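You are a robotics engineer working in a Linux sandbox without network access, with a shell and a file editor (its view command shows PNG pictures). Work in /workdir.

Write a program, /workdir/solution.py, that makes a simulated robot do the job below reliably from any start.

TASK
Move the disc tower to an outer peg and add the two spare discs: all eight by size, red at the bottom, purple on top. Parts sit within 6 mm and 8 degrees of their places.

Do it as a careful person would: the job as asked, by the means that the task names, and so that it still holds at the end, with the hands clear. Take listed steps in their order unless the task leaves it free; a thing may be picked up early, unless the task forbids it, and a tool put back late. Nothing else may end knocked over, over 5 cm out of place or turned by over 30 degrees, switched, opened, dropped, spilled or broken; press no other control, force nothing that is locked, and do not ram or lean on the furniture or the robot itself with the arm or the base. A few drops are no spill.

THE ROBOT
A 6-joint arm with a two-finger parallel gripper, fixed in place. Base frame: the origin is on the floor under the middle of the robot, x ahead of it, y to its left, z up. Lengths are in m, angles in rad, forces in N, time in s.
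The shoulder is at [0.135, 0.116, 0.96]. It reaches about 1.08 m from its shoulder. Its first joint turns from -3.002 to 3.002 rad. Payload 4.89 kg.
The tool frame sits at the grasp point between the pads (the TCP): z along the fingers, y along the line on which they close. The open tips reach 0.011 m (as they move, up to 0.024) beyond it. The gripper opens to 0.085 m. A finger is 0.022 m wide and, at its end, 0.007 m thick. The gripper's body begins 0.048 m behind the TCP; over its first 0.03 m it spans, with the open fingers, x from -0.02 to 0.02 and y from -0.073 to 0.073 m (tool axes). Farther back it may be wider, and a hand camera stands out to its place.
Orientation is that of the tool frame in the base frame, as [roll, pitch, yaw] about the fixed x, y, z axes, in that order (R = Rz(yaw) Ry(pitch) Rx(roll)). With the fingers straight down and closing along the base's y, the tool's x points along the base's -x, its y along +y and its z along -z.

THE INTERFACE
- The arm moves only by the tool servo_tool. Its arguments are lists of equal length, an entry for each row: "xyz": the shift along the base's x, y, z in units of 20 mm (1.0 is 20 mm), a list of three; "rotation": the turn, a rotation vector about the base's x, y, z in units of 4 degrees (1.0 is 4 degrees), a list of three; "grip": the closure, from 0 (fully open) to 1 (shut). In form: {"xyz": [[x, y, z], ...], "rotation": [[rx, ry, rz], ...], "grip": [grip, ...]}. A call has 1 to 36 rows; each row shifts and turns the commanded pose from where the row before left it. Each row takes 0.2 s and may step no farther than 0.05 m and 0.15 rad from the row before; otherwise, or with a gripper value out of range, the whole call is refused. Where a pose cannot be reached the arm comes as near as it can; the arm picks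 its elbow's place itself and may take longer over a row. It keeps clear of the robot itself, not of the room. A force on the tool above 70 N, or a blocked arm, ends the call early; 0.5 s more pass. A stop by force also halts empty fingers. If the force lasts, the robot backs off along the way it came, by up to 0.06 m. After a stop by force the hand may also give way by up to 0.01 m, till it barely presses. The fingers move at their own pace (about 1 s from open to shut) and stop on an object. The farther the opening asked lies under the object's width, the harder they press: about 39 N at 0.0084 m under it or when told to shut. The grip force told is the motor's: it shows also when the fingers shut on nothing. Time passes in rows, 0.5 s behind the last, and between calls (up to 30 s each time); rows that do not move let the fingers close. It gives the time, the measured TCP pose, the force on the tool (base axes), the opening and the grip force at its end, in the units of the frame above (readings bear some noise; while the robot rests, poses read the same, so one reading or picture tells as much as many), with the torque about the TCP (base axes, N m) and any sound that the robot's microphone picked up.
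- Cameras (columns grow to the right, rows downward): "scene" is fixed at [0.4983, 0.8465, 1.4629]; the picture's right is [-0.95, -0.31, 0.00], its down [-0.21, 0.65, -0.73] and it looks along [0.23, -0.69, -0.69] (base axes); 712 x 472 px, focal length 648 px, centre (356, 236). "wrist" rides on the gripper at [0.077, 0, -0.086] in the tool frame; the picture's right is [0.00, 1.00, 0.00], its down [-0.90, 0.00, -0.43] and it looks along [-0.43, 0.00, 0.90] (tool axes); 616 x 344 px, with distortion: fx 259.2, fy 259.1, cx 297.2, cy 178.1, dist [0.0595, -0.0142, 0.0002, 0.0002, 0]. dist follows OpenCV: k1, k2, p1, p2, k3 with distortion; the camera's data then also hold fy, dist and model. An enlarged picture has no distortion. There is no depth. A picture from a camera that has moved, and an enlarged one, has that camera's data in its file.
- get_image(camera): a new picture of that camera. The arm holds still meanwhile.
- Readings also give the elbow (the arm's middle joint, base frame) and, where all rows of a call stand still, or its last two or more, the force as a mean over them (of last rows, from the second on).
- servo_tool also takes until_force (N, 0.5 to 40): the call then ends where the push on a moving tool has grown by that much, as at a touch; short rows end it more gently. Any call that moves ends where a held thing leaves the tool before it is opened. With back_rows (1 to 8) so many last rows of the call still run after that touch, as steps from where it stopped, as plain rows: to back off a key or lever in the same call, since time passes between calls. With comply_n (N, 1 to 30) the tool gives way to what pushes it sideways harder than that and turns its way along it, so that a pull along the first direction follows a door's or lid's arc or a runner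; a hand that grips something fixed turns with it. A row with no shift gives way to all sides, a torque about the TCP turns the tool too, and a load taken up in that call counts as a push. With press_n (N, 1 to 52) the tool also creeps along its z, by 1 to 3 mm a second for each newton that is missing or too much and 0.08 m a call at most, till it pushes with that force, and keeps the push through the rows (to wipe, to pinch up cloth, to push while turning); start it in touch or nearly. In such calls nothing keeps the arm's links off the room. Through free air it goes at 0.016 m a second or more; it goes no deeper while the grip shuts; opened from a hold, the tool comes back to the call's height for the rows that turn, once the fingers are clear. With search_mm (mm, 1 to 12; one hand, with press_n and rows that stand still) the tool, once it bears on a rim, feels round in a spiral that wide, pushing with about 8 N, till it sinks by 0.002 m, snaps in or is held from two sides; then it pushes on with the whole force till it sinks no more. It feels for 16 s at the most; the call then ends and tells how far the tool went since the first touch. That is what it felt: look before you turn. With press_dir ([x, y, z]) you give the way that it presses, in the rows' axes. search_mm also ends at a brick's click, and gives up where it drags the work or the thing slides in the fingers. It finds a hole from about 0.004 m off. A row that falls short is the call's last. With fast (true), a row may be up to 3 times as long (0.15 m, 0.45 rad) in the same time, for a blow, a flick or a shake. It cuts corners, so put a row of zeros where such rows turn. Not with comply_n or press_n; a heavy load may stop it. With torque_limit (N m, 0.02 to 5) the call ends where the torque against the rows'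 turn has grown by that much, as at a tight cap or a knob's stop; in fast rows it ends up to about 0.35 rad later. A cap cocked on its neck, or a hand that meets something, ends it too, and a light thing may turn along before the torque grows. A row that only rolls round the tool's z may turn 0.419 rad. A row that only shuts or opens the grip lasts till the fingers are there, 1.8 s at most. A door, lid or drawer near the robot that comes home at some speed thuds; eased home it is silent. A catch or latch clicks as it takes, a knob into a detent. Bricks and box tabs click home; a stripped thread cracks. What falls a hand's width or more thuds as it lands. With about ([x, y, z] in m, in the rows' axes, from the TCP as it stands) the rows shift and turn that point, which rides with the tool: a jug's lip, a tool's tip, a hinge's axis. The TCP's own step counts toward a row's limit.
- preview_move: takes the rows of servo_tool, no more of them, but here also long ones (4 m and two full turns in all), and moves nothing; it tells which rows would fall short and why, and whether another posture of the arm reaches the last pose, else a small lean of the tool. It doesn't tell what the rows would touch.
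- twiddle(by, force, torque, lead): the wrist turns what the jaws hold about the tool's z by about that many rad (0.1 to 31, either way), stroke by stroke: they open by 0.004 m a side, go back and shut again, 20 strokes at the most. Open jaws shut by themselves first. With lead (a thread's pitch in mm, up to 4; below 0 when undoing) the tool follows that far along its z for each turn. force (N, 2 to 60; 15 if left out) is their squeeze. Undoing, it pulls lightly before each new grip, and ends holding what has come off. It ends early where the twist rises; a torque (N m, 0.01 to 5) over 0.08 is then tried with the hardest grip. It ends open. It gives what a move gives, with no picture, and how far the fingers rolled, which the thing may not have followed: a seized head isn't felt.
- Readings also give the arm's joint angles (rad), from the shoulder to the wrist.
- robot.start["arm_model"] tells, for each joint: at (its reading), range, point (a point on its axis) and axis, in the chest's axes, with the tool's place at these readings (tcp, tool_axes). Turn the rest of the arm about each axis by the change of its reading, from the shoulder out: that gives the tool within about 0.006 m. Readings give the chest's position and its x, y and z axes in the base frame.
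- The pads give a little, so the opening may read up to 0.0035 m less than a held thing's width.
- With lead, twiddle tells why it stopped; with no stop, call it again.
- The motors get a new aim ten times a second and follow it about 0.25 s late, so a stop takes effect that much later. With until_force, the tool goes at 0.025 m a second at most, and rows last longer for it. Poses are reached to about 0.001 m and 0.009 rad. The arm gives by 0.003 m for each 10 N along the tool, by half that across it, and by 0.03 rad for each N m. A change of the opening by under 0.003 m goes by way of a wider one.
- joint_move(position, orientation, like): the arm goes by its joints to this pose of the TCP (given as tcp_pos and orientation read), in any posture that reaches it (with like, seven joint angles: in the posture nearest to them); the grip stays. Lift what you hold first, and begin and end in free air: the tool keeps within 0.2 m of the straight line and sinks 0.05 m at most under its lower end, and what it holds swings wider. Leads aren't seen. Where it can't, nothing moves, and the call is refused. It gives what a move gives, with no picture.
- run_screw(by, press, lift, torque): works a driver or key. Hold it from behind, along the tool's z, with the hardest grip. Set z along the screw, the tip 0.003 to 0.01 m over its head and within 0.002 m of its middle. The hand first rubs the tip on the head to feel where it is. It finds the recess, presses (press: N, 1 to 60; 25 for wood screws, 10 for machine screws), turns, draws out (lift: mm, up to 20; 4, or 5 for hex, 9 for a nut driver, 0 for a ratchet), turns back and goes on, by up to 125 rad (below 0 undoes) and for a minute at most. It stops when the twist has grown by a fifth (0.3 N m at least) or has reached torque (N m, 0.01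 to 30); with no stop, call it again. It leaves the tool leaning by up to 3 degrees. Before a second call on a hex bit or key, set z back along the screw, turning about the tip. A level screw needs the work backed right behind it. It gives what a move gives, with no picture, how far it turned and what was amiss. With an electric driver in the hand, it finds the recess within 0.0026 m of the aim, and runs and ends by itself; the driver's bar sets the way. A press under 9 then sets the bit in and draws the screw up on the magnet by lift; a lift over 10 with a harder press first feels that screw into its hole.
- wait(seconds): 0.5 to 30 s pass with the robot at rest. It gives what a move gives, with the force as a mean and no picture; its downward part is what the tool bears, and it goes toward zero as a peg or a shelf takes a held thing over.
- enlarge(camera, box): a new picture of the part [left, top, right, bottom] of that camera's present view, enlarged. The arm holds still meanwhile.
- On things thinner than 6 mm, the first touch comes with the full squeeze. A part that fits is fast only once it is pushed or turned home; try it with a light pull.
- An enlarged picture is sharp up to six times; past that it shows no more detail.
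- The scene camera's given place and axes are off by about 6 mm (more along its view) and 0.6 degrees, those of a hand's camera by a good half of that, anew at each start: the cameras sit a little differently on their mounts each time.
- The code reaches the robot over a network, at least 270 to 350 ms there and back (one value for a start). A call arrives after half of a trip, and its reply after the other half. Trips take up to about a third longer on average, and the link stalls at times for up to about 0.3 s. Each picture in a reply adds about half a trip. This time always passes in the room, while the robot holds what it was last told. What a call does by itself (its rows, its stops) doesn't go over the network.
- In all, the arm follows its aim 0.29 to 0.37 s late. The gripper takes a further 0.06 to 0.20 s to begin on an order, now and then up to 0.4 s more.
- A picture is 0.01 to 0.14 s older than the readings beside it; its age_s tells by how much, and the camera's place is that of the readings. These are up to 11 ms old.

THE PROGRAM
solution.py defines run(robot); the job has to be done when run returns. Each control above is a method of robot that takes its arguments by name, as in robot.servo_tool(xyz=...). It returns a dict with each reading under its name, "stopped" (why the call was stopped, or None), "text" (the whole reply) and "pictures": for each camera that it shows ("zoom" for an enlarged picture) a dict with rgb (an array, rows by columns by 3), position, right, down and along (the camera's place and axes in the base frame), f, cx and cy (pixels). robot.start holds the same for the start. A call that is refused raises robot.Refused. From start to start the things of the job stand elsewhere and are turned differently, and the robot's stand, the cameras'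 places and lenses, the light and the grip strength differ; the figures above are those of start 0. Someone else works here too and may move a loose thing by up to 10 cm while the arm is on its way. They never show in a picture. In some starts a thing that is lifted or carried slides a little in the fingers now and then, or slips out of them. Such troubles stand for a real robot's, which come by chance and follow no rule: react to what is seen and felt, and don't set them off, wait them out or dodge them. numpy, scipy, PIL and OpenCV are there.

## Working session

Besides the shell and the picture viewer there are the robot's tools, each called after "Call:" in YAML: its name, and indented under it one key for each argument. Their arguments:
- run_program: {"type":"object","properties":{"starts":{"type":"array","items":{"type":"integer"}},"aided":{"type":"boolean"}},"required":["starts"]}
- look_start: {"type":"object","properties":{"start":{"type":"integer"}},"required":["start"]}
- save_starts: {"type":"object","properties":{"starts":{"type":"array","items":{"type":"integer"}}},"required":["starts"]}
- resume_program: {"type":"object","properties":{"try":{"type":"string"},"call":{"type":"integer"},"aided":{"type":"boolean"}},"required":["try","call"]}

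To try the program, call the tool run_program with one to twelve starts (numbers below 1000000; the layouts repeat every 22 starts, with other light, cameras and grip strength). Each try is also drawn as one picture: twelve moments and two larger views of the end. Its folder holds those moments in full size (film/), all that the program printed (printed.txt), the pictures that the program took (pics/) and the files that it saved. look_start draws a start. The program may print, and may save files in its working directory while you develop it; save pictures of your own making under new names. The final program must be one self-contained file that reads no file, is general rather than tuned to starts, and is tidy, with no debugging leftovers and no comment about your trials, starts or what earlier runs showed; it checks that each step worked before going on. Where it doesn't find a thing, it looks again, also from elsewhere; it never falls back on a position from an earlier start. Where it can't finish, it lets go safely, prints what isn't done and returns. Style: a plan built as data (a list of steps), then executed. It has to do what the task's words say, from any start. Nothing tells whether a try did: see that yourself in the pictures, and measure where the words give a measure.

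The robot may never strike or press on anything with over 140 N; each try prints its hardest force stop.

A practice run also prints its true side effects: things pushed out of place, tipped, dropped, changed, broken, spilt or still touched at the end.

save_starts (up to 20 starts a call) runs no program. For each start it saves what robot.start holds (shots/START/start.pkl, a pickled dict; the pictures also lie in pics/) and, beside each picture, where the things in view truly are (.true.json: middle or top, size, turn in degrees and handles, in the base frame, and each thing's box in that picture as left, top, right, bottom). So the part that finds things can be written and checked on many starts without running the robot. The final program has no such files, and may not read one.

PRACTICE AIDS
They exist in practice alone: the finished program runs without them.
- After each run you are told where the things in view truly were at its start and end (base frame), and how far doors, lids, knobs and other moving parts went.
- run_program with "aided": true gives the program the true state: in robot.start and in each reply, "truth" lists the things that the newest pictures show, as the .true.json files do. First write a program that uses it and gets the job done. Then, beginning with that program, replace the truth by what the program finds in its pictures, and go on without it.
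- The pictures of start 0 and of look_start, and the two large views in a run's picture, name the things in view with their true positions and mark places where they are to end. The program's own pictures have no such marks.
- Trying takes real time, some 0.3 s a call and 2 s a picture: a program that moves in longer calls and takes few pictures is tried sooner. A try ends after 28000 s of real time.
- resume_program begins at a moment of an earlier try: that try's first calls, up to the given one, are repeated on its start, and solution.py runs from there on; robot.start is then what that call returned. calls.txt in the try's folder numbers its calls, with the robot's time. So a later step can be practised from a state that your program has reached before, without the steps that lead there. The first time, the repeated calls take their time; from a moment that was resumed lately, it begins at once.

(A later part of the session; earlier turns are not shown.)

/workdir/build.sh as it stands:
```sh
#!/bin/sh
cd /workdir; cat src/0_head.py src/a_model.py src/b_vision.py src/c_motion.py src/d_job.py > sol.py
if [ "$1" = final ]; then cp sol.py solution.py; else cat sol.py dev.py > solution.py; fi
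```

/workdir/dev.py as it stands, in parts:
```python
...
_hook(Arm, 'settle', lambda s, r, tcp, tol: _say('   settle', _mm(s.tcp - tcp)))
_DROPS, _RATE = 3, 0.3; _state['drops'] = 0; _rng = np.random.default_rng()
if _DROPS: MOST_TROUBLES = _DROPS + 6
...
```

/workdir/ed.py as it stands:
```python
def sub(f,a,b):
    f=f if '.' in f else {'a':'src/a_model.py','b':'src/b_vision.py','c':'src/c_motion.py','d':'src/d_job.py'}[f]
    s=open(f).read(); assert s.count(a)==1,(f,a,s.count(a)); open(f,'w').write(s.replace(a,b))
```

```bash
cd /workdir && python - <<'E'
from ed import sub
sub('dev.py','_DROPS, _RATE = 3, 0.3','_DROPS, _RATE = 0, 0.3')
E
./build.sh final; awk 'length>120' solution.py; grep -c -i -E 'truth|open\(|pickle|debug|development' solution.py; python -c "import solution" && diff solution_12of12.py solution.py
```

```text
0
392,394c392,395
<     """How well the side of a level disc that faces the camera shows its paint."""
<     ahead = np.arctan2(*(view.eye - disc.centre)[1::-1])
<     rim = disc.centre + (disc.radius - 0.001) * heading(ahead + np.linspace(-0.9, 0.9, 7)) + 0.003 * UP
---
>     """How well the side of a disc that faces the camera shows its paint."""
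>     ahead = np.arctan2(*((view.eye - disc.centre) @ disc.axes)[1::-1])
>     outward = heading(ahead + np.linspace(-0.9, 0.9, 7)) @ disc.axes.T
>     rim = disc.centre + (disc.radius - 0.001) * outward + 0.003 * disc.face()
779c780
<     def track_disc(self, disc, view, reach=12):
---
>     def track_disc(self, disc, view, reach=12, needed=0.5):
783c784
<         if (support(disc, view, others, slack=1.5) or 0) < 0.5:
---
>         if (support(disc, view, others, slack=1.5) or 0) < needed:
808a810
>         """The camera sees the disc edge-on and in the hand's shadow here, so this check is a coarse one."""
810c812,813
<         if self.track(disc, view) > 0.004 or paint_share(disc, view) < 0.3:
---
>         moved = not self.board.seat_of(disc) and self.track_disc(disc, view, needed=0.3) > 0.006
>         if moved or paint_share(disc, view) < 0.3:
```

Call:
run_program:
  starts: [300,301,302,303,304,305,306,307,308,309,310,311]

```text
start 300: the program ran to its end; ended at 743 s after 307 calls; force stops 0; side effects: none; picture: runs/032_start300/film.png
truly, at the start (base frame, m): wooden peg board middle [0.79, 0.414, 0.852], turned 33.0 degrees; red disc middle [0.539, 0.485, 0.788], turned -95.0 degrees; blue disc middle [0.791, 0.414, 0.8], turned 35.0 degrees; orange disc middle [0.789, 0.414, 0.815], turned 52.0 degrees; large green disc middle [0.79, 0.413, 0.831], turned 69.0 degrees; yellow disc middle [0.79, 0.414, 0.846], turned 86.0 degrees; pink disc middle [0.79, 0.413, 0.861], turned 103.0 degrees; small green disc middle [0.79, 0.414, 0.876], turned 120.0 degrees; purple disc middle [0.87, 0.219, 0.788], turned 7.0 degrees
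truly, at the end (base frame, m): wooden peg board middle [0.792, 0.42, 0.852], turned 32.0 degrees; red disc middle [0.735, 0.384, 0.8], turned -107.0 degrees; blue disc middle [0.735, 0.383, 0.815], turned 134.0 degrees; orange disc middle [0.735, 0.383, 0.831], turned 133.0 degrees; large green disc middle [0.735, 0.383, 0.846], turned -14.0 degrees; yellow disc middle [0.735, 0.384, 0.861], turned 93.0 degrees; pink disc middle [0.734, 0.383, 0.876], turned 15.0 degrees; small green disc middle [0.734, 0.382, 0.892], turned 43.0 degrees; purple disc middle [0.735, 0.384, 0.907], turned 21.0 degrees; terminal cover middle [0.697, 0.65, 0.816], turned to -0.0 degrees (shut 0.0, open 85.0); mains cord middle [1.021, 0.497, 0.783]; red stop button middle [0.641, 0.745, 0.869], slid to 0.0 (shut 0.0, open 0.004); power unit middle [0.713, 0.733, 0.818], turned -45.0 degrees
truly, parts that move: terminal cover turns from 0 (shut) to 85 (open) degrees: -0 at the start, -0 to -0 on the way, -0 at the end; red stop button slides from 0 (shut) to 4 (open) mm: 0 at the start, 0 to 0 on the way, 0 at the end
Trouble: the yellow disc has slipped out of the fingers.
Trouble: the blue disc has slipped out of the fingers.
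Done: all eight discs are on an outer peg, by size.

start 301: the program ran to its end; ended at 607 s after 259 calls; force stops 0; side effects: none; picture: runs/032_start301/film.png
truly, at the start (base frame, m): wooden peg board middle [0.734, 0.564, 0.852], turned -80.0 degrees; red disc middle [0.563, 0.655, 0.788], turned 160.0 degrees; blue disc middle [0.734, 0.563, 0.8], turned -78.0 degrees; orange disc middle [0.734, 0.564, 0.815], turned -61.0 degrees; large green disc middle [0.734, 0.563, 0.831], turned -44.0 degrees; yellow disc middle [0.735, 0.563, 0.846], turned -27.0 degrees; pink disc middle [0.733, 0.564, 0.861], turned -10.0 degrees; small green disc middle [0.734, 0.563, 0.876], turned 7.0 degrees; purple disc middle [0.836, 0.438, 0.788], turned -76.0 degrees
truly, at the end (base frame, m): wooden peg board middle [0.734, 0.564, 0.852], turned -80.0 degrees; red disc middle [0.746, 0.497, 0.8], turned 144.0 degrees; blue disc middle [0.745, 0.497, 0.815], turned -40.0 degrees; orange disc middle [0.746, 0.497, 0.831], turned -33.0 degrees; large green disc middle [0.747, 0.498, 0.846], turned -18.0 degrees; yellow disc middle [0.747, 0.498, 0.861], turned -3.0 degrees; pink disc middle [0.746, 0.498, 0.876], turned 24.0 degrees; small green disc middle [0.746, 0.497, 0.892], turned 32.0 degrees; purple disc middle [0.746, 0.498, 0.907], turned -84.0 degrees; terminal cover middle [0.662, 0.827, 0.816], turned to -0.0 degrees (shut 0.0, open 85.0); mains cord middle [0.986, 0.673, 0.783]
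truly, parts that move: terminal cover turns from 0 (shut) to 85 (open) degrees: -0 at the start, -0 to -0 on the way, -0 at the end; red stop button slides from 0 (shut) to 4 (open) mm: 0 at the start, 0 to 0 on the way, 0 at the end
Done: all eight discs are on an outer peg, by size.

start 302: the program ran to its end; ended at 749 s after 294 calls; force stops 0; side effects: none; picture: runs/032_start302/film.png
truly, at the start (base frame, m): wooden peg board middle [0.877, 0.254, 0.852], turned 3.0 degrees; red disc middle [0.599, 0.324, 0.788], turned -155.0 degrees; blue disc middle [0.878, 0.253, 0.8], turned 6.0 degrees; orange disc middle [0.877, 0.254, 0.815], turned 23.0 degrees; large green disc middle [0.877, 0.253, 0.831], turned 40.0 degrees; yellow disc middle [0.878, 0.254, 0.846], turned 57.0 degrees; pink disc middle [0.877, 0.253, 0.861], turned 74.0 degrees; small green disc middle [0.877, 0.254, 0.876], turned 91.0 degrees; purple disc middle [0.818, 0.113, 0.788], turned -40.0 degrees; terminal cover middle [0.661, 0.615, 0.816], turned to -0.0 degrees (shut 0.0, open 85.0)
truly, at the end (base frame, m): wooden peg board middle [0.874, 0.255, 0.852], turned 5.0 degrees; red disc middle [0.805, 0.248, 0.8], turned -39.0 degrees; blue disc middle [0.805, 0.248, 0.815], turned -61.0 degrees; orange disc middle [0.806, 0.247, 0.831], turned -52.0 degrees; large green disc middle [0.806, 0.247, 0.846], turned -35.0 degrees; yellow disc middle [0.806, 0.248, 0.861], turned -25.0 degrees; pink disc middle [0.805, 0.248, 0.876], turned 2.0 degrees; small green disc middle [0.805, 0.248, 0.892], turned 23.0 degrees; purple disc middle [0.805, 0.248, 0.907], turned -30.0 degrees; mains cord middle [0.986, 0.462, 0.783]
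truly, parts that move: terminal cover turns from 0 (shut) to 85 (open) degrees: -0 at the start, -0 to -0 on the way, -0 at the end; red stop button slides from 0 (shut) to 4 (open) mm: 0 at the start, 0 to 0 on the way, 0 at the end
Trouble: the way down was not free (stopped in row 5: the force on the tool changed by as much as was asked; the commanded pose now lies on the row's line, as far along as the tool got).
Done: all eight discs are on an outer peg, by size.

start 303: the program ran to its end; ended at 630 s after 259 calls; force stops 0; side effects: none; picture: runs/032_start303/film.png
truly, at the start (base frame, m): wooden peg board middle [0.769, 0.423, 0.852], turned 129.0 degrees; red disc middle [0.617, 0.519, 0.788], turned -46.0 degrees; blue disc middle [0.769, 0.424, 0.8], turned 131.0 degrees; orange disc middle [0.769, 0.422, 0.815], turned 148.0 degrees; large green disc middle [0.77, 0.424, 0.831], turned 165.0 degrees; yellow disc middle [0.769, 0.423, 0.846], turned -178.0 degrees; pink disc middle [0.77, 0.423, 0.861], turned -161.0 degrees; small green disc middle [0.769, 0.423, 0.876], turned -144.0 degrees; purple disc middle [0.887, 0.337, 0.788], turned 24.0 degrees
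truly, at the end (base frame, m): wooden peg board middle [0.769, 0.423, 0.852], turned 129.0 degrees; red disc middle [0.727, 0.476, 0.8], turned -66.0 degrees; blue disc middle [0.726, 0.477, 0.815], turned 130.0 degrees; orange disc middle [0.728, 0.476, 0.831], turned 142.0 degrees; large green disc middle [0.728, 0.477, 0.846], turned 162.0 degrees; yellow disc middle [0.727, 0.476, 0.861], turned 177.0 degrees; pink disc middle [0.727, 0.476, 0.876], turned -164.0 degrees; small green disc middle [0.726, 0.476, 0.892], turned -145.0 degrees; purple disc middle [0.726, 0.475, 0.907], turned -19.0 degrees; terminal cover middle [0.732, 0.686, 0.816], turned to -0.0 degrees (shut 0.0, open 85.0); mains cord middle [1.057, 0.532, 0.783]; red stop button middle [0.677, 0.781, 0.869], slid to 0.0 (shut 0.0, open 0.004); power unit middle [0.749, 0.768, 0.818], turned -45.0 degrees
truly, parts that move: terminal cover turns from 0 (shut) to 85 (open) degrees: -0 at the start, -0 to -0 on the way, -0 at the end; red stop button slides from 0 (shut) to 4 (open) mm: 0 at the start, 0 to 0 on the way, 0 at the end
Done: all eight discs are on an outer peg, by size.

start 304: the program ran to its end; ended at 605 s after 261 calls; force stops 0; side effects: none; picture: runs/032_start304/film.png
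truly, at the start (base frame, m): wooden peg board middle [0.734, 0.374, 0.852], turned -9.0 degrees; red disc middle [0.615, 0.514, 0.788], turned 43.0 degrees; blue disc middle [0.734, 0.374, 0.8], turned -7.0 degrees; orange disc middle [0.733, 0.375, 0.815], turned 10.0 degrees; large green disc middle [0.734, 0.374, 0.831], turned 27.0 degrees; yellow disc middle [0.734, 0.375, 0.846], turned 44.0 degrees; pink disc middle [0.733, 0.374, 0.861], turned 61.0 degrees; small green disc middle [0.734, 0.375, 0.876], turned 78.0 degrees; purple disc middle [0.839, 0.276, 0.788], turned 155.0 degrees
truly, at the end (base frame, m): wooden peg board middle [0.735, 0.376, 0.852], turned -9.0 degrees; red disc middle [0.668, 0.386, 0.8], turned 16.0 degrees; blue disc middle [0.667, 0.386, 0.815], turned -57.0 degrees; orange disc middle [0.668, 0.386, 0.831], turned -40.0 degrees; large green disc middle [0.669, 0.386, 0.846], turned -12.0 degrees; yellow disc middle [0.667, 0.386, 0.861], turned -3.0 degrees; pink disc middle [0.668, 0.386, 0.876], turned 14.0 degrees; small green disc middle [0.666, 0.385, 0.892], turned 14.0 degrees; purple disc middle [0.666, 0.385, 0.907], turned 168.0 degrees; terminal cover middle [0.697, 0.651, 0.816], turned to -0.0 degrees (shut 0.0, open 85.0); mains cord middle [1.021, 0.497, 0.783]; red stop button middle [0.641, 0.745, 0.869], slid to 0.0 (shut 0.0, open 0.004)
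truly, parts that move: terminal cover turns from 0 (shut) to 85 (open) degrees: -0 at the start, -0 to -0 on the way, -0 at the end; red stop button slides from 0 (shut) to 4 (open) mm: 0 at the start, 0 to 0 on the way, 0 at the end
Done: all eight discs are on an outer peg, by size.

start 305: the program ran to its end; ended at 585 s after 256 calls; force stops 0; side effects: none; picture: runs/032_start305/film.png
truly, at the start (base frame, m): wooden peg board middle [0.709, 0.568, 0.852], turned -68.0 degrees; red disc middle [0.583, 0.47, 0.788], turned -50.0 degrees; blue disc middle [0.709, 0.568, 0.8], turned -65.0 degrees; orange disc middle [0.709, 0.569, 0.815], turned -48.0 degrees; large green disc middle [0.709, 0.568, 0.831], turned -31.0 degrees; yellow disc middle [0.71, 0.568, 0.846], turned -14.0 degrees; pink disc middle [0.709, 0.569, 0.861], turned 3.0 degrees; small green disc middle [0.71, 0.568, 0.876], turned 20.0 degrees; purple disc middle [0.795, 0.419, 0.788], turned 1.0 degrees
truly, at the end (base frame, m): wooden peg board middle [0.709, 0.569, 0.852], turned -68.0 degrees; red disc middle [0.734, 0.505, 0.8], turned -52.0 degrees; blue disc middle [0.734, 0.506, 0.815], turned -47.0 degrees; orange disc middle [0.734, 0.506, 0.831], turned -38.0 degrees; large green disc middle [0.734, 0.506, 0.846], turned -18.0 degrees; yellow disc middle [0.735, 0.508, 0.861], turned -6.0 degrees; pink disc middle [0.735, 0.507, 0.876], turned 22.0 degrees; small green disc middle [0.733, 0.506, 0.892], turned 33.0 degrees; purple disc middle [0.734, 0.506, 0.907], turned 9.0 degrees; mains cord middle [0.951, 0.638, 0.783]; power unit middle [0.642, 0.874, 0.818], turned -45.0 degrees; black capacitor middle [0.655, 0.95, 0.863],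 turned -45.0 degrees
truly, parts that move: terminal cover turns from 0 (shut) to 85 (open) degrees: -0 at the start, -0 to -0 on the way, -0 at the end; red stop button slides from 0 (shut) to 4 (open) mm: 0 at the start, 0 to 0 on the way, 0 at the end
Done: all eight discs are on an outer peg, by size.

start 306: the program ran to its end; ended at 631 s after 268 calls; force stops 0; side effects: none; picture: runs/032_start306/film.png
truly, at the start (base frame, m): wooden peg board middle [0.71, 0.362, 0.852], turned 14.0 degrees; red disc middle [0.575, 0.483, 0.788], turned 38.0 degrees; blue disc middle [0.711, 0.362, 0.8], turned 17.0 degrees; orange disc middle [0.71, 0.362, 0.815], turned 34.0 degrees; large green disc middle [0.711, 0.362, 0.831], turned 51.0 degrees; yellow disc middle [0.711, 0.363, 0.846], turned 68.0 degrees; pink disc middle [0.71, 0.361, 0.861], turned 85.0 degrees; small green disc middle [0.711, 0.362, 0.876], turned 102.0 degrees; purple disc middle [0.766, 0.186, 0.788], turned 76.0 degrees
truly, at the end (base frame, m): wooden peg board middle [0.709, 0.362, 0.852], turned 15.0 degrees; red disc middle [0.644, 0.343, 0.8], turned 10.0 degrees; blue disc middle [0.643, 0.345, 0.815], turned -56.0 degrees; orange disc middle [0.642, 0.345, 0.831], turned -42.0 degrees; large green disc middle [0.642, 0.344, 0.846], turned -29.0 degrees; yellow disc middle [0.642, 0.344, 0.861], turned -11.0 degrees; pink disc middle [0.642, 0.345, 0.876], turned 14.0 degrees; small green disc middle [0.642, 0.344, 0.892], turned 31.0 degrees; purple disc middle [0.642, 0.344, 0.907], turned 92.0 degrees; terminal cover middle [0.661, 0.615, 0.816], turned to -0.0 degrees (shut 0.0, open 85.0); mains cord middle [0.986, 0.462, 0.783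]; red stop button middle [0.606, 0.71, 0.869], slid to 0.0 (shut 0.0, open 0.004); power unit middle [0.678, 0.698, 0.818], turned -45.0 degrees
truly, parts that move: terminal cover turns from 0 (shut) to 85 (open) degrees: -0 at the start, -0 to -0 on the way, -0 at the end; red stop button slides from 0 (shut) to 4 (open) mm: 0 at the start, 0 to 0 on the way, 0 at the end
Done: all eight discs are on an outer peg, by size.

start 307: the program ran to its end; ended at 631 s after 272 calls; force stops 0; side effects: none; picture: runs/032_start307/film.png
truly, at the start (base frame, m): wooden peg board middle [0.652, 0.529, 0.852], turned -40.0 degrees; red disc middle [0.497, 0.505, 0.788], turned -149.0 degrees; blue disc middle [0.652, 0.529, 0.8], turned -38.0 degrees; orange disc middle [0.652, 0.53, 0.815], turned -21.0 degrees; large green disc middle [0.652, 0.529, 0.831], turned -4.0 degrees; yellow disc middle [0.653, 0.529, 0.846], turned 13.0 degrees; pink disc middle [0.651, 0.529, 0.861], turned 30.0 degrees; small green disc middle [0.653, 0.529, 0.876], turned 47.0 degrees; purple disc middle [0.7, 0.336, 0.788], turned 89.0 degrees
truly, at the end (base frame, m): wooden peg board middle [0.65, 0.528, 0.852], turned -41.0 degrees; red disc middle [0.599, 0.573, 0.8], turned -62.0 degrees; blue disc middle [0.599, 0.572, 0.815], turned -57.0 degrees; orange disc middle [0.6, 0.573, 0.831], turned -49.0 degrees; large green disc middle [0.6, 0.573, 0.846], turned -29.0 degrees; yellow disc middle [0.6, 0.573, 0.861], turned -17.0 degrees; pink disc middle [0.6, 0.572, 0.876], turned 10.0 degrees; small green disc middle [0.599, 0.573, 0.892], turned 33.0 degrees; purple disc middle [0.599, 0.572, 0.907], turned 108.0 degrees; terminal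 cover middle [0.591, 0.756, 0.816], turned to -0.0 degrees (shut 0.0, open 85.0); mains cord middle [0.915, 0.603, 0.783]; red stop button middle [0.535, 0.851, 0.869], slid to 0.0 (shut 0.0, open 0.004); power unit middle [0.607, 0.839, 0.818], turned -45.0 degrees
truly, parts that move: terminal cover turns from 0 (shut) to 85 (open) degrees: -0 at the start, -0 to -0 on the way, -0 at the end; red stop button slides from 0 (shut) to 4 (open) mm: 0 at the start, 0 to 0 on the way, 0 at the end
Done: all eight discs are on an outer peg, by size.

start 308: the program ran to its end; ended at 609 s after 267 calls; force stops 0; side effects: none; picture: runs/032_start308/film.png
truly, at the start (base frame, m): wooden peg board middle [0.74, 0.397, 0.852], turned 123.0 degrees; red disc middle [0.552, 0.359, 0.788], turned 150.0 degrees; blue disc middle [0.74, 0.397, 0.8], turned 125.0 degrees; orange disc middle [0.74, 0.396, 0.815], turned 142.0 degrees; large green disc middle [0.74, 0.397, 0.831], turned 159.0 degrees; yellow disc middle [0.739, 0.397, 0.846], turned 176.0 degrees; pink disc middle [0.741, 0.397, 0.861], turned -167.0 degrees; small green disc middle [0.739, 0.397, 0.876], turned -150.0 degrees; purple disc middle [0.75, 0.215, 0.788], turned 77.0 degrees
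truly, at the end (base frame, m): wooden peg board middle [0.739, 0.396, 0.852], turned 123.0 degrees; red disc middle [0.701, 0.453, 0.8], turned 140.0 degrees; blue disc middle [0.7, 0.453, 0.815], turned 122.0 degrees; orange disc middle [0.7, 0.452, 0.831], turned 138.0 degrees; large green disc middle [0.7, 0.452, 0.846], turned 161.0 degrees; yellow disc middle [0.7, 0.452, 0.861], turned 175.0 degrees; pink disc middle [0.7, 0.452, 0.876], turned -178.0 degrees; small green disc middle [0.7, 0.452, 0.892], turned -145.0 degrees; purple disc middle [0.7, 0.452, 0.907], turned 95.0 degrees; terminal cover middle [0.661, 0.615, 0.816], turned to -0.0 degrees (shut 0.0, open 85.0); mains cord middle [0.986, 0.462, 0.783]; red stop button middle [0.606, 0.71, 0.869], slid to 0.0 (shut 0.0, open 0.004); power unit middle [0.678, 0.698, 0.818], turned -45.0 degrees; black capacitor middle [0.69, 0.773, 0.863], turned -45.0 degrees
truly, parts that move: terminal cover turns from 0 (shut) to 85 (open) degrees: -0 at the start, -0 to -0 on the way, -0 at the end; red stop button slides from 0 (shut) to 4 (open) mm: 0 at the start, 0 to 0 on the way, 0 at the end
Done: all eight discs are on an outer peg, by size.

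start 309: the program ran to its end; ended at 647 s after 279 calls; force stops 0; side effects: none; picture: runs/032_start309/film.png
truly, at the start (base frame, m): wooden peg board middle [0.649, 0.444, 0.852], turned -30.0 degrees; red disc middle [0.485, 0.558, 0.788], turned 138.0 degrees; blue disc middle [0.649, 0.444, 0.8], turned -28.0 degrees; orange disc middle [0.649, 0.445, 0.815], turned -11.0 degrees; large green disc middle [0.649, 0.444, 0.831], turned 6.0 degrees; yellow disc middle [0.65, 0.445, 0.846], turned 23.0 degrees; pink disc middle [0.649, 0.444, 0.861], turned 40.0 degrees; small green disc middle [0.65, 0.445, 0.876], turned 57.0 degrees; purple disc middle [0.535, 0.351, 0.788], turned 52.0 degrees
truly, at the end (base frame, m): wooden peg board middle [0.649, 0.445, 0.852], turned -29.0 degrees; red disc middle [0.589, 0.479, 0.8], turned 127.0 degrees; blue disc middle [0.589, 0.479, 0.815], turned -46.0 degrees; orange disc middle [0.589, 0.478, 0.831], turned -31.0 degrees; large green disc middle [0.589, 0.48, 0.846], turned -12.0 degrees; yellow disc middle [0.589, 0.479, 0.861], turned 1.0 degrees; pink disc middle [0.588, 0.478, 0.876], turned 25.0 degrees; small green disc middle [0.588, 0.479, 0.892], turned 41.0 degrees; purple disc middle [0.588, 0.479, 0.907], turned 147.0 degrees; mains cord middle [0.88, 0.567, 0.783]; terminal cover middle [0.555, 0.721, 0.816], turned to -0.0 degrees (shut 0.0, open 85.0)
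truly, parts that move: terminal cover turns from 0 (shut) to 85 (open) degrees: -0 at the start, -0 to -0 on the way, -0 at the end; red stop button slides from 0 (shut) to 4 (open) mm: 0 at the start, 0 to 0 on the way, 0 at the end
Done: all eight discs are on an outer peg, by size.

start 310: the program ran to its end; ended at 615 s after 258 calls; force stops 0; side effects: none; picture: runs/032_start310/film.png
truly, at the start (base frame, m): wooden peg board middle [0.726, 0.334, 0.852], turned -142.0 degrees; red disc middle [0.551, 0.391, 0.788], turned -73.0 degrees; blue disc middle [0.725, 0.334, 0.8], turned -140.0 degrees; orange disc middle [0.726, 0.334, 0.815], turned -123.0 degrees; large green disc middle [0.725, 0.334, 0.831], turned -106.0 degrees; yellow disc middle [0.726, 0.334, 0.846], turned -89.0 degrees; pink disc middle [0.726, 0.335, 0.861], turned -72.0 degrees; small green disc middle [0.726, 0.334, 0.876], turned -55.0 degrees; purple disc middle [0.748, 0.219, 0.788], turned -123.0 degrees; terminal cover middle [0.591, 0.686, 0.816], turned to -0.0 degrees (shut 0.0, open 85.0); red stop button middle [0.535, 0.781, 0.869], slid to 0.0 (shut 0.0, open 0.004); power unit middle [0.607, 0.768, 0.818], turned -45.0 degrees
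truly, at the end (base frame, m): wooden peg board middle [0.726, 0.335, 0.852], turned -142.0 degrees; red disc middle [0.671, 0.293, 0.8], turned -83.0 degrees; blue disc middle [0.672, 0.293, 0.815], turned -63.0 degrees; orange disc middle [0.672, 0.294, 0.831], turned -48.0 degrees; large green disc middle [0.672, 0.294, 0.846], turned 1.0 degrees; yellow disc middle [0.672, 0.294, 0.861], turned -19.0 degrees; pink disc middle [0.672, 0.293, 0.876], turned 13.0 degrees; small green disc middle [0.671, 0.293, 0.892], turned 22.0 degrees; purple disc middle [0.67, 0.292, 0.907], turned -134.0 degrees; mains cord middle [0.915, 0.532, 0.783]
truly, parts that move: terminal cover turns from 0 (shut) to 85 (open) degrees: -0 at the start, -0 to -0 on the way, -0 at the end; red stop button slides from 0 (shut) to 4 (open) mm: 0 at the start, 0 to 0 on the way, 0 at the end
Done: all eight discs are on an outer peg, by size.

start 311: the program ran to its end; ended at 594 s after 266 calls; force stops 0; side effects: none; picture: runs/032_start311/film.png
truly, at the start (base frame, m): wooden peg board middle [0.697, 0.508, 0.852], turned -48.0 degrees; red disc middle [0.508, 0.563, 0.788], turned -20.0 degrees; blue disc middle [0.697, 0.508, 0.8], turned -46.0 degrees; orange disc middle [0.697, 0.509, 0.815], turned -29.0 degrees; large green disc middle [0.697, 0.508, 0.831], turned -12.0 degrees; yellow disc middle [0.698, 0.508, 0.846], turned 5.0 degrees; pink disc middle [0.696, 0.508, 0.861], turned 22.0 degrees; small green disc middle [0.698, 0.509, 0.876], turned 39.0 degrees; purple disc middle [0.794, 0.409, 0.788], turned 93.0 degrees
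truly, at the end (base frame, m): wooden peg board middle [0.696, 0.509, 0.852], turned -48.0 degrees; red disc middle [0.65, 0.559, 0.8], turned -46.0 degrees; blue disc middle [0.65, 0.558, 0.815], turned -64.0 degrees; orange disc middle [0.651, 0.559, 0.831], turned -33.0 degrees; large green disc middle [0.651, 0.558, 0.846], turned -13.0 degrees; yellow disc middle [0.65, 0.558, 0.861], turned 3.0 degrees; pink disc middle [0.65, 0.558, 0.876], turned 23.0 degrees; small green disc middle [0.65, 0.559, 0.892], turned 44.0 degrees; purple disc middle [0.65, 0.559, 0.907], turned 51.0 degrees; terminal cover middle [0.626, 0.792, 0.816], turned to -0.0 degrees (shut 0.0, open 85.0); mains cord middle [0.95, 0.638, 0.783]
truly, parts that move: terminal cover turns from 0 (shut) to 85 (open) degrees: -0 at the start, -0 to -0 on the way, -0 at the end; red stop button slides from 0 (shut) to 4 (open) mm: 0 at the start, 0 to 0 on the way, 0 at the end
Done: all eight discs are on an outer peg, by size.
```

View /workdir/runs/032_start300/film.png

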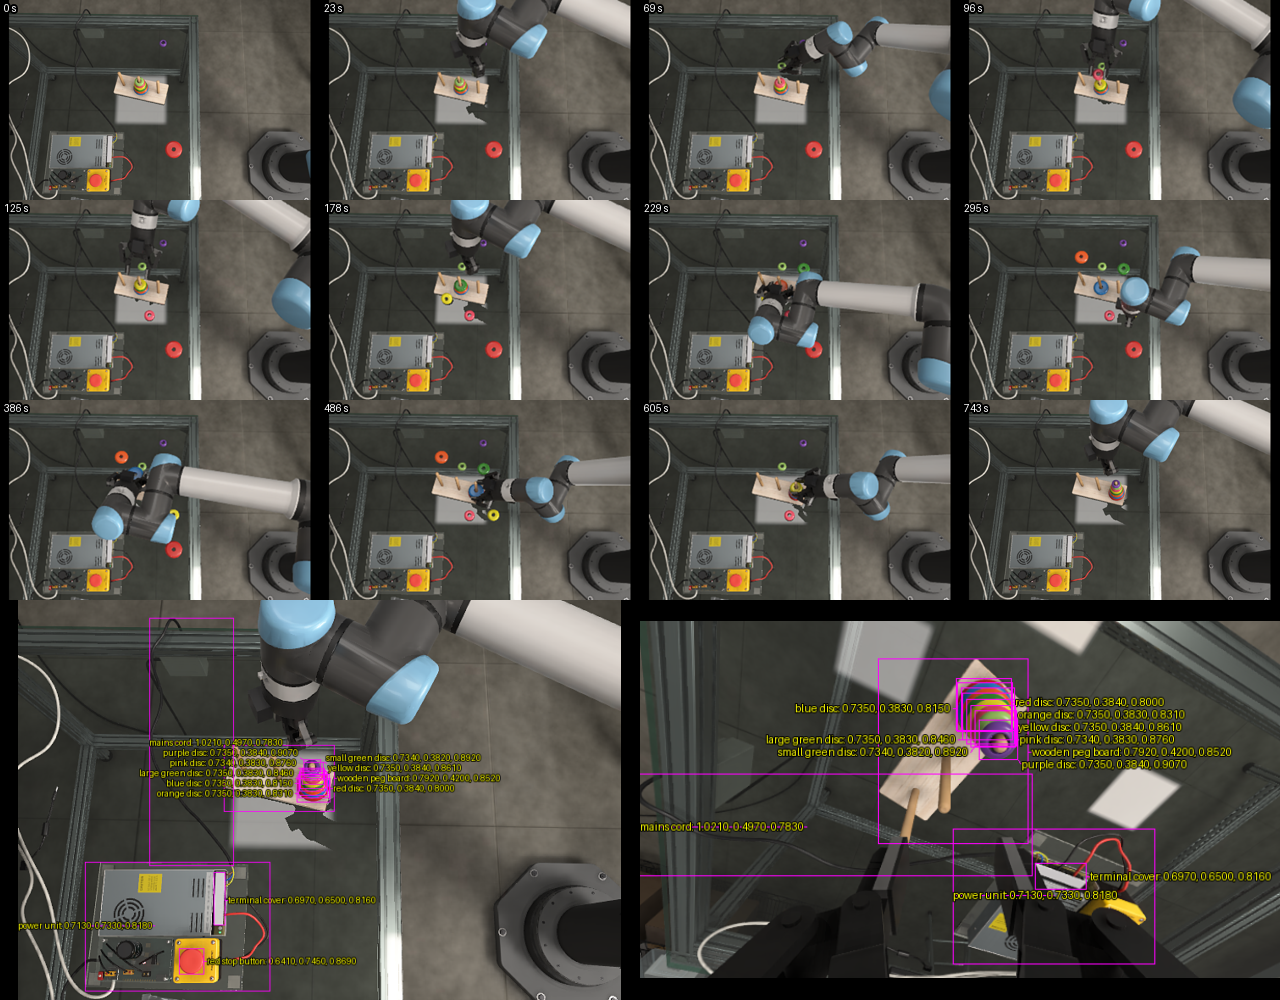

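View /workdir/runs/032_start302/film.png

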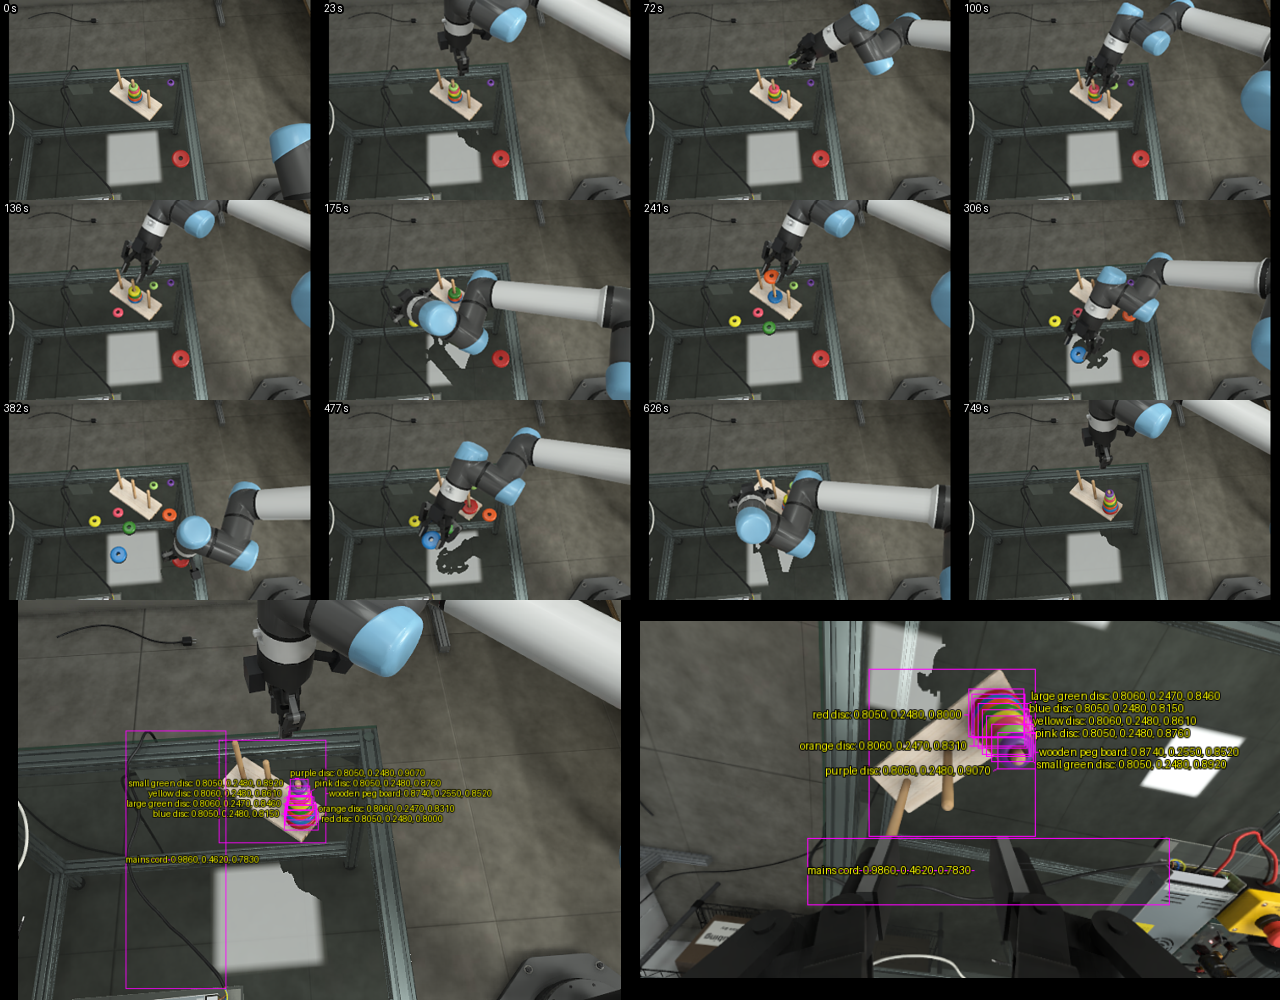

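```bash
cd /workdir && python3 -m py_compile solution.py && wc -l solution.py && grep -n -i -E "truth|open\(|pickle|imwrite|imread|\.save\(|start ?[0-9]" solution.py; echo ---; for d in runs/032_start3*; do echo "== $d"; cat $d/printed.txt | tail -n 12; done
```

```text
1096 solution.py
---
== runs/032_start300
Trouble: the yellow disc has slipped out of the fingers.
Trouble: the blue disc has slipped out of the fingers.
Done: all eight discs are on an outer peg, by size.
== runs/032_start301
Done: all eight discs are on an outer peg, by size.
== runs/032_start302
Trouble: the way down was not free (stopped in row 5: the force on the tool changed by as much as was asked; the commanded pose now lies on the row's line, as far along as the tool got).
Done: all eight discs are on an outer peg, by size.
== runs/032_start303
Done: all eight discs are on an outer peg, by size.
== runs/032_start304
Done: all eight discs are on an outer peg, by size.
== runs/032_start305
Done: all eight discs are on an outer peg, by size.
== runs/032_start306
Done: all eight discs are on an outer peg, by size.
== runs/032_start307
Done: all eight discs are on an outer peg, by size.
== runs/032_start308
Done: all eight discs are on an outer peg, by size.
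== runs/032_start309
Done: all eight discs are on an outer peg, by size.
== runs/032_start310
Done: all eight discs are on an outer peg, by size.
== runs/032_start311
Done: all eight discs are on an outer peg, by size.
```

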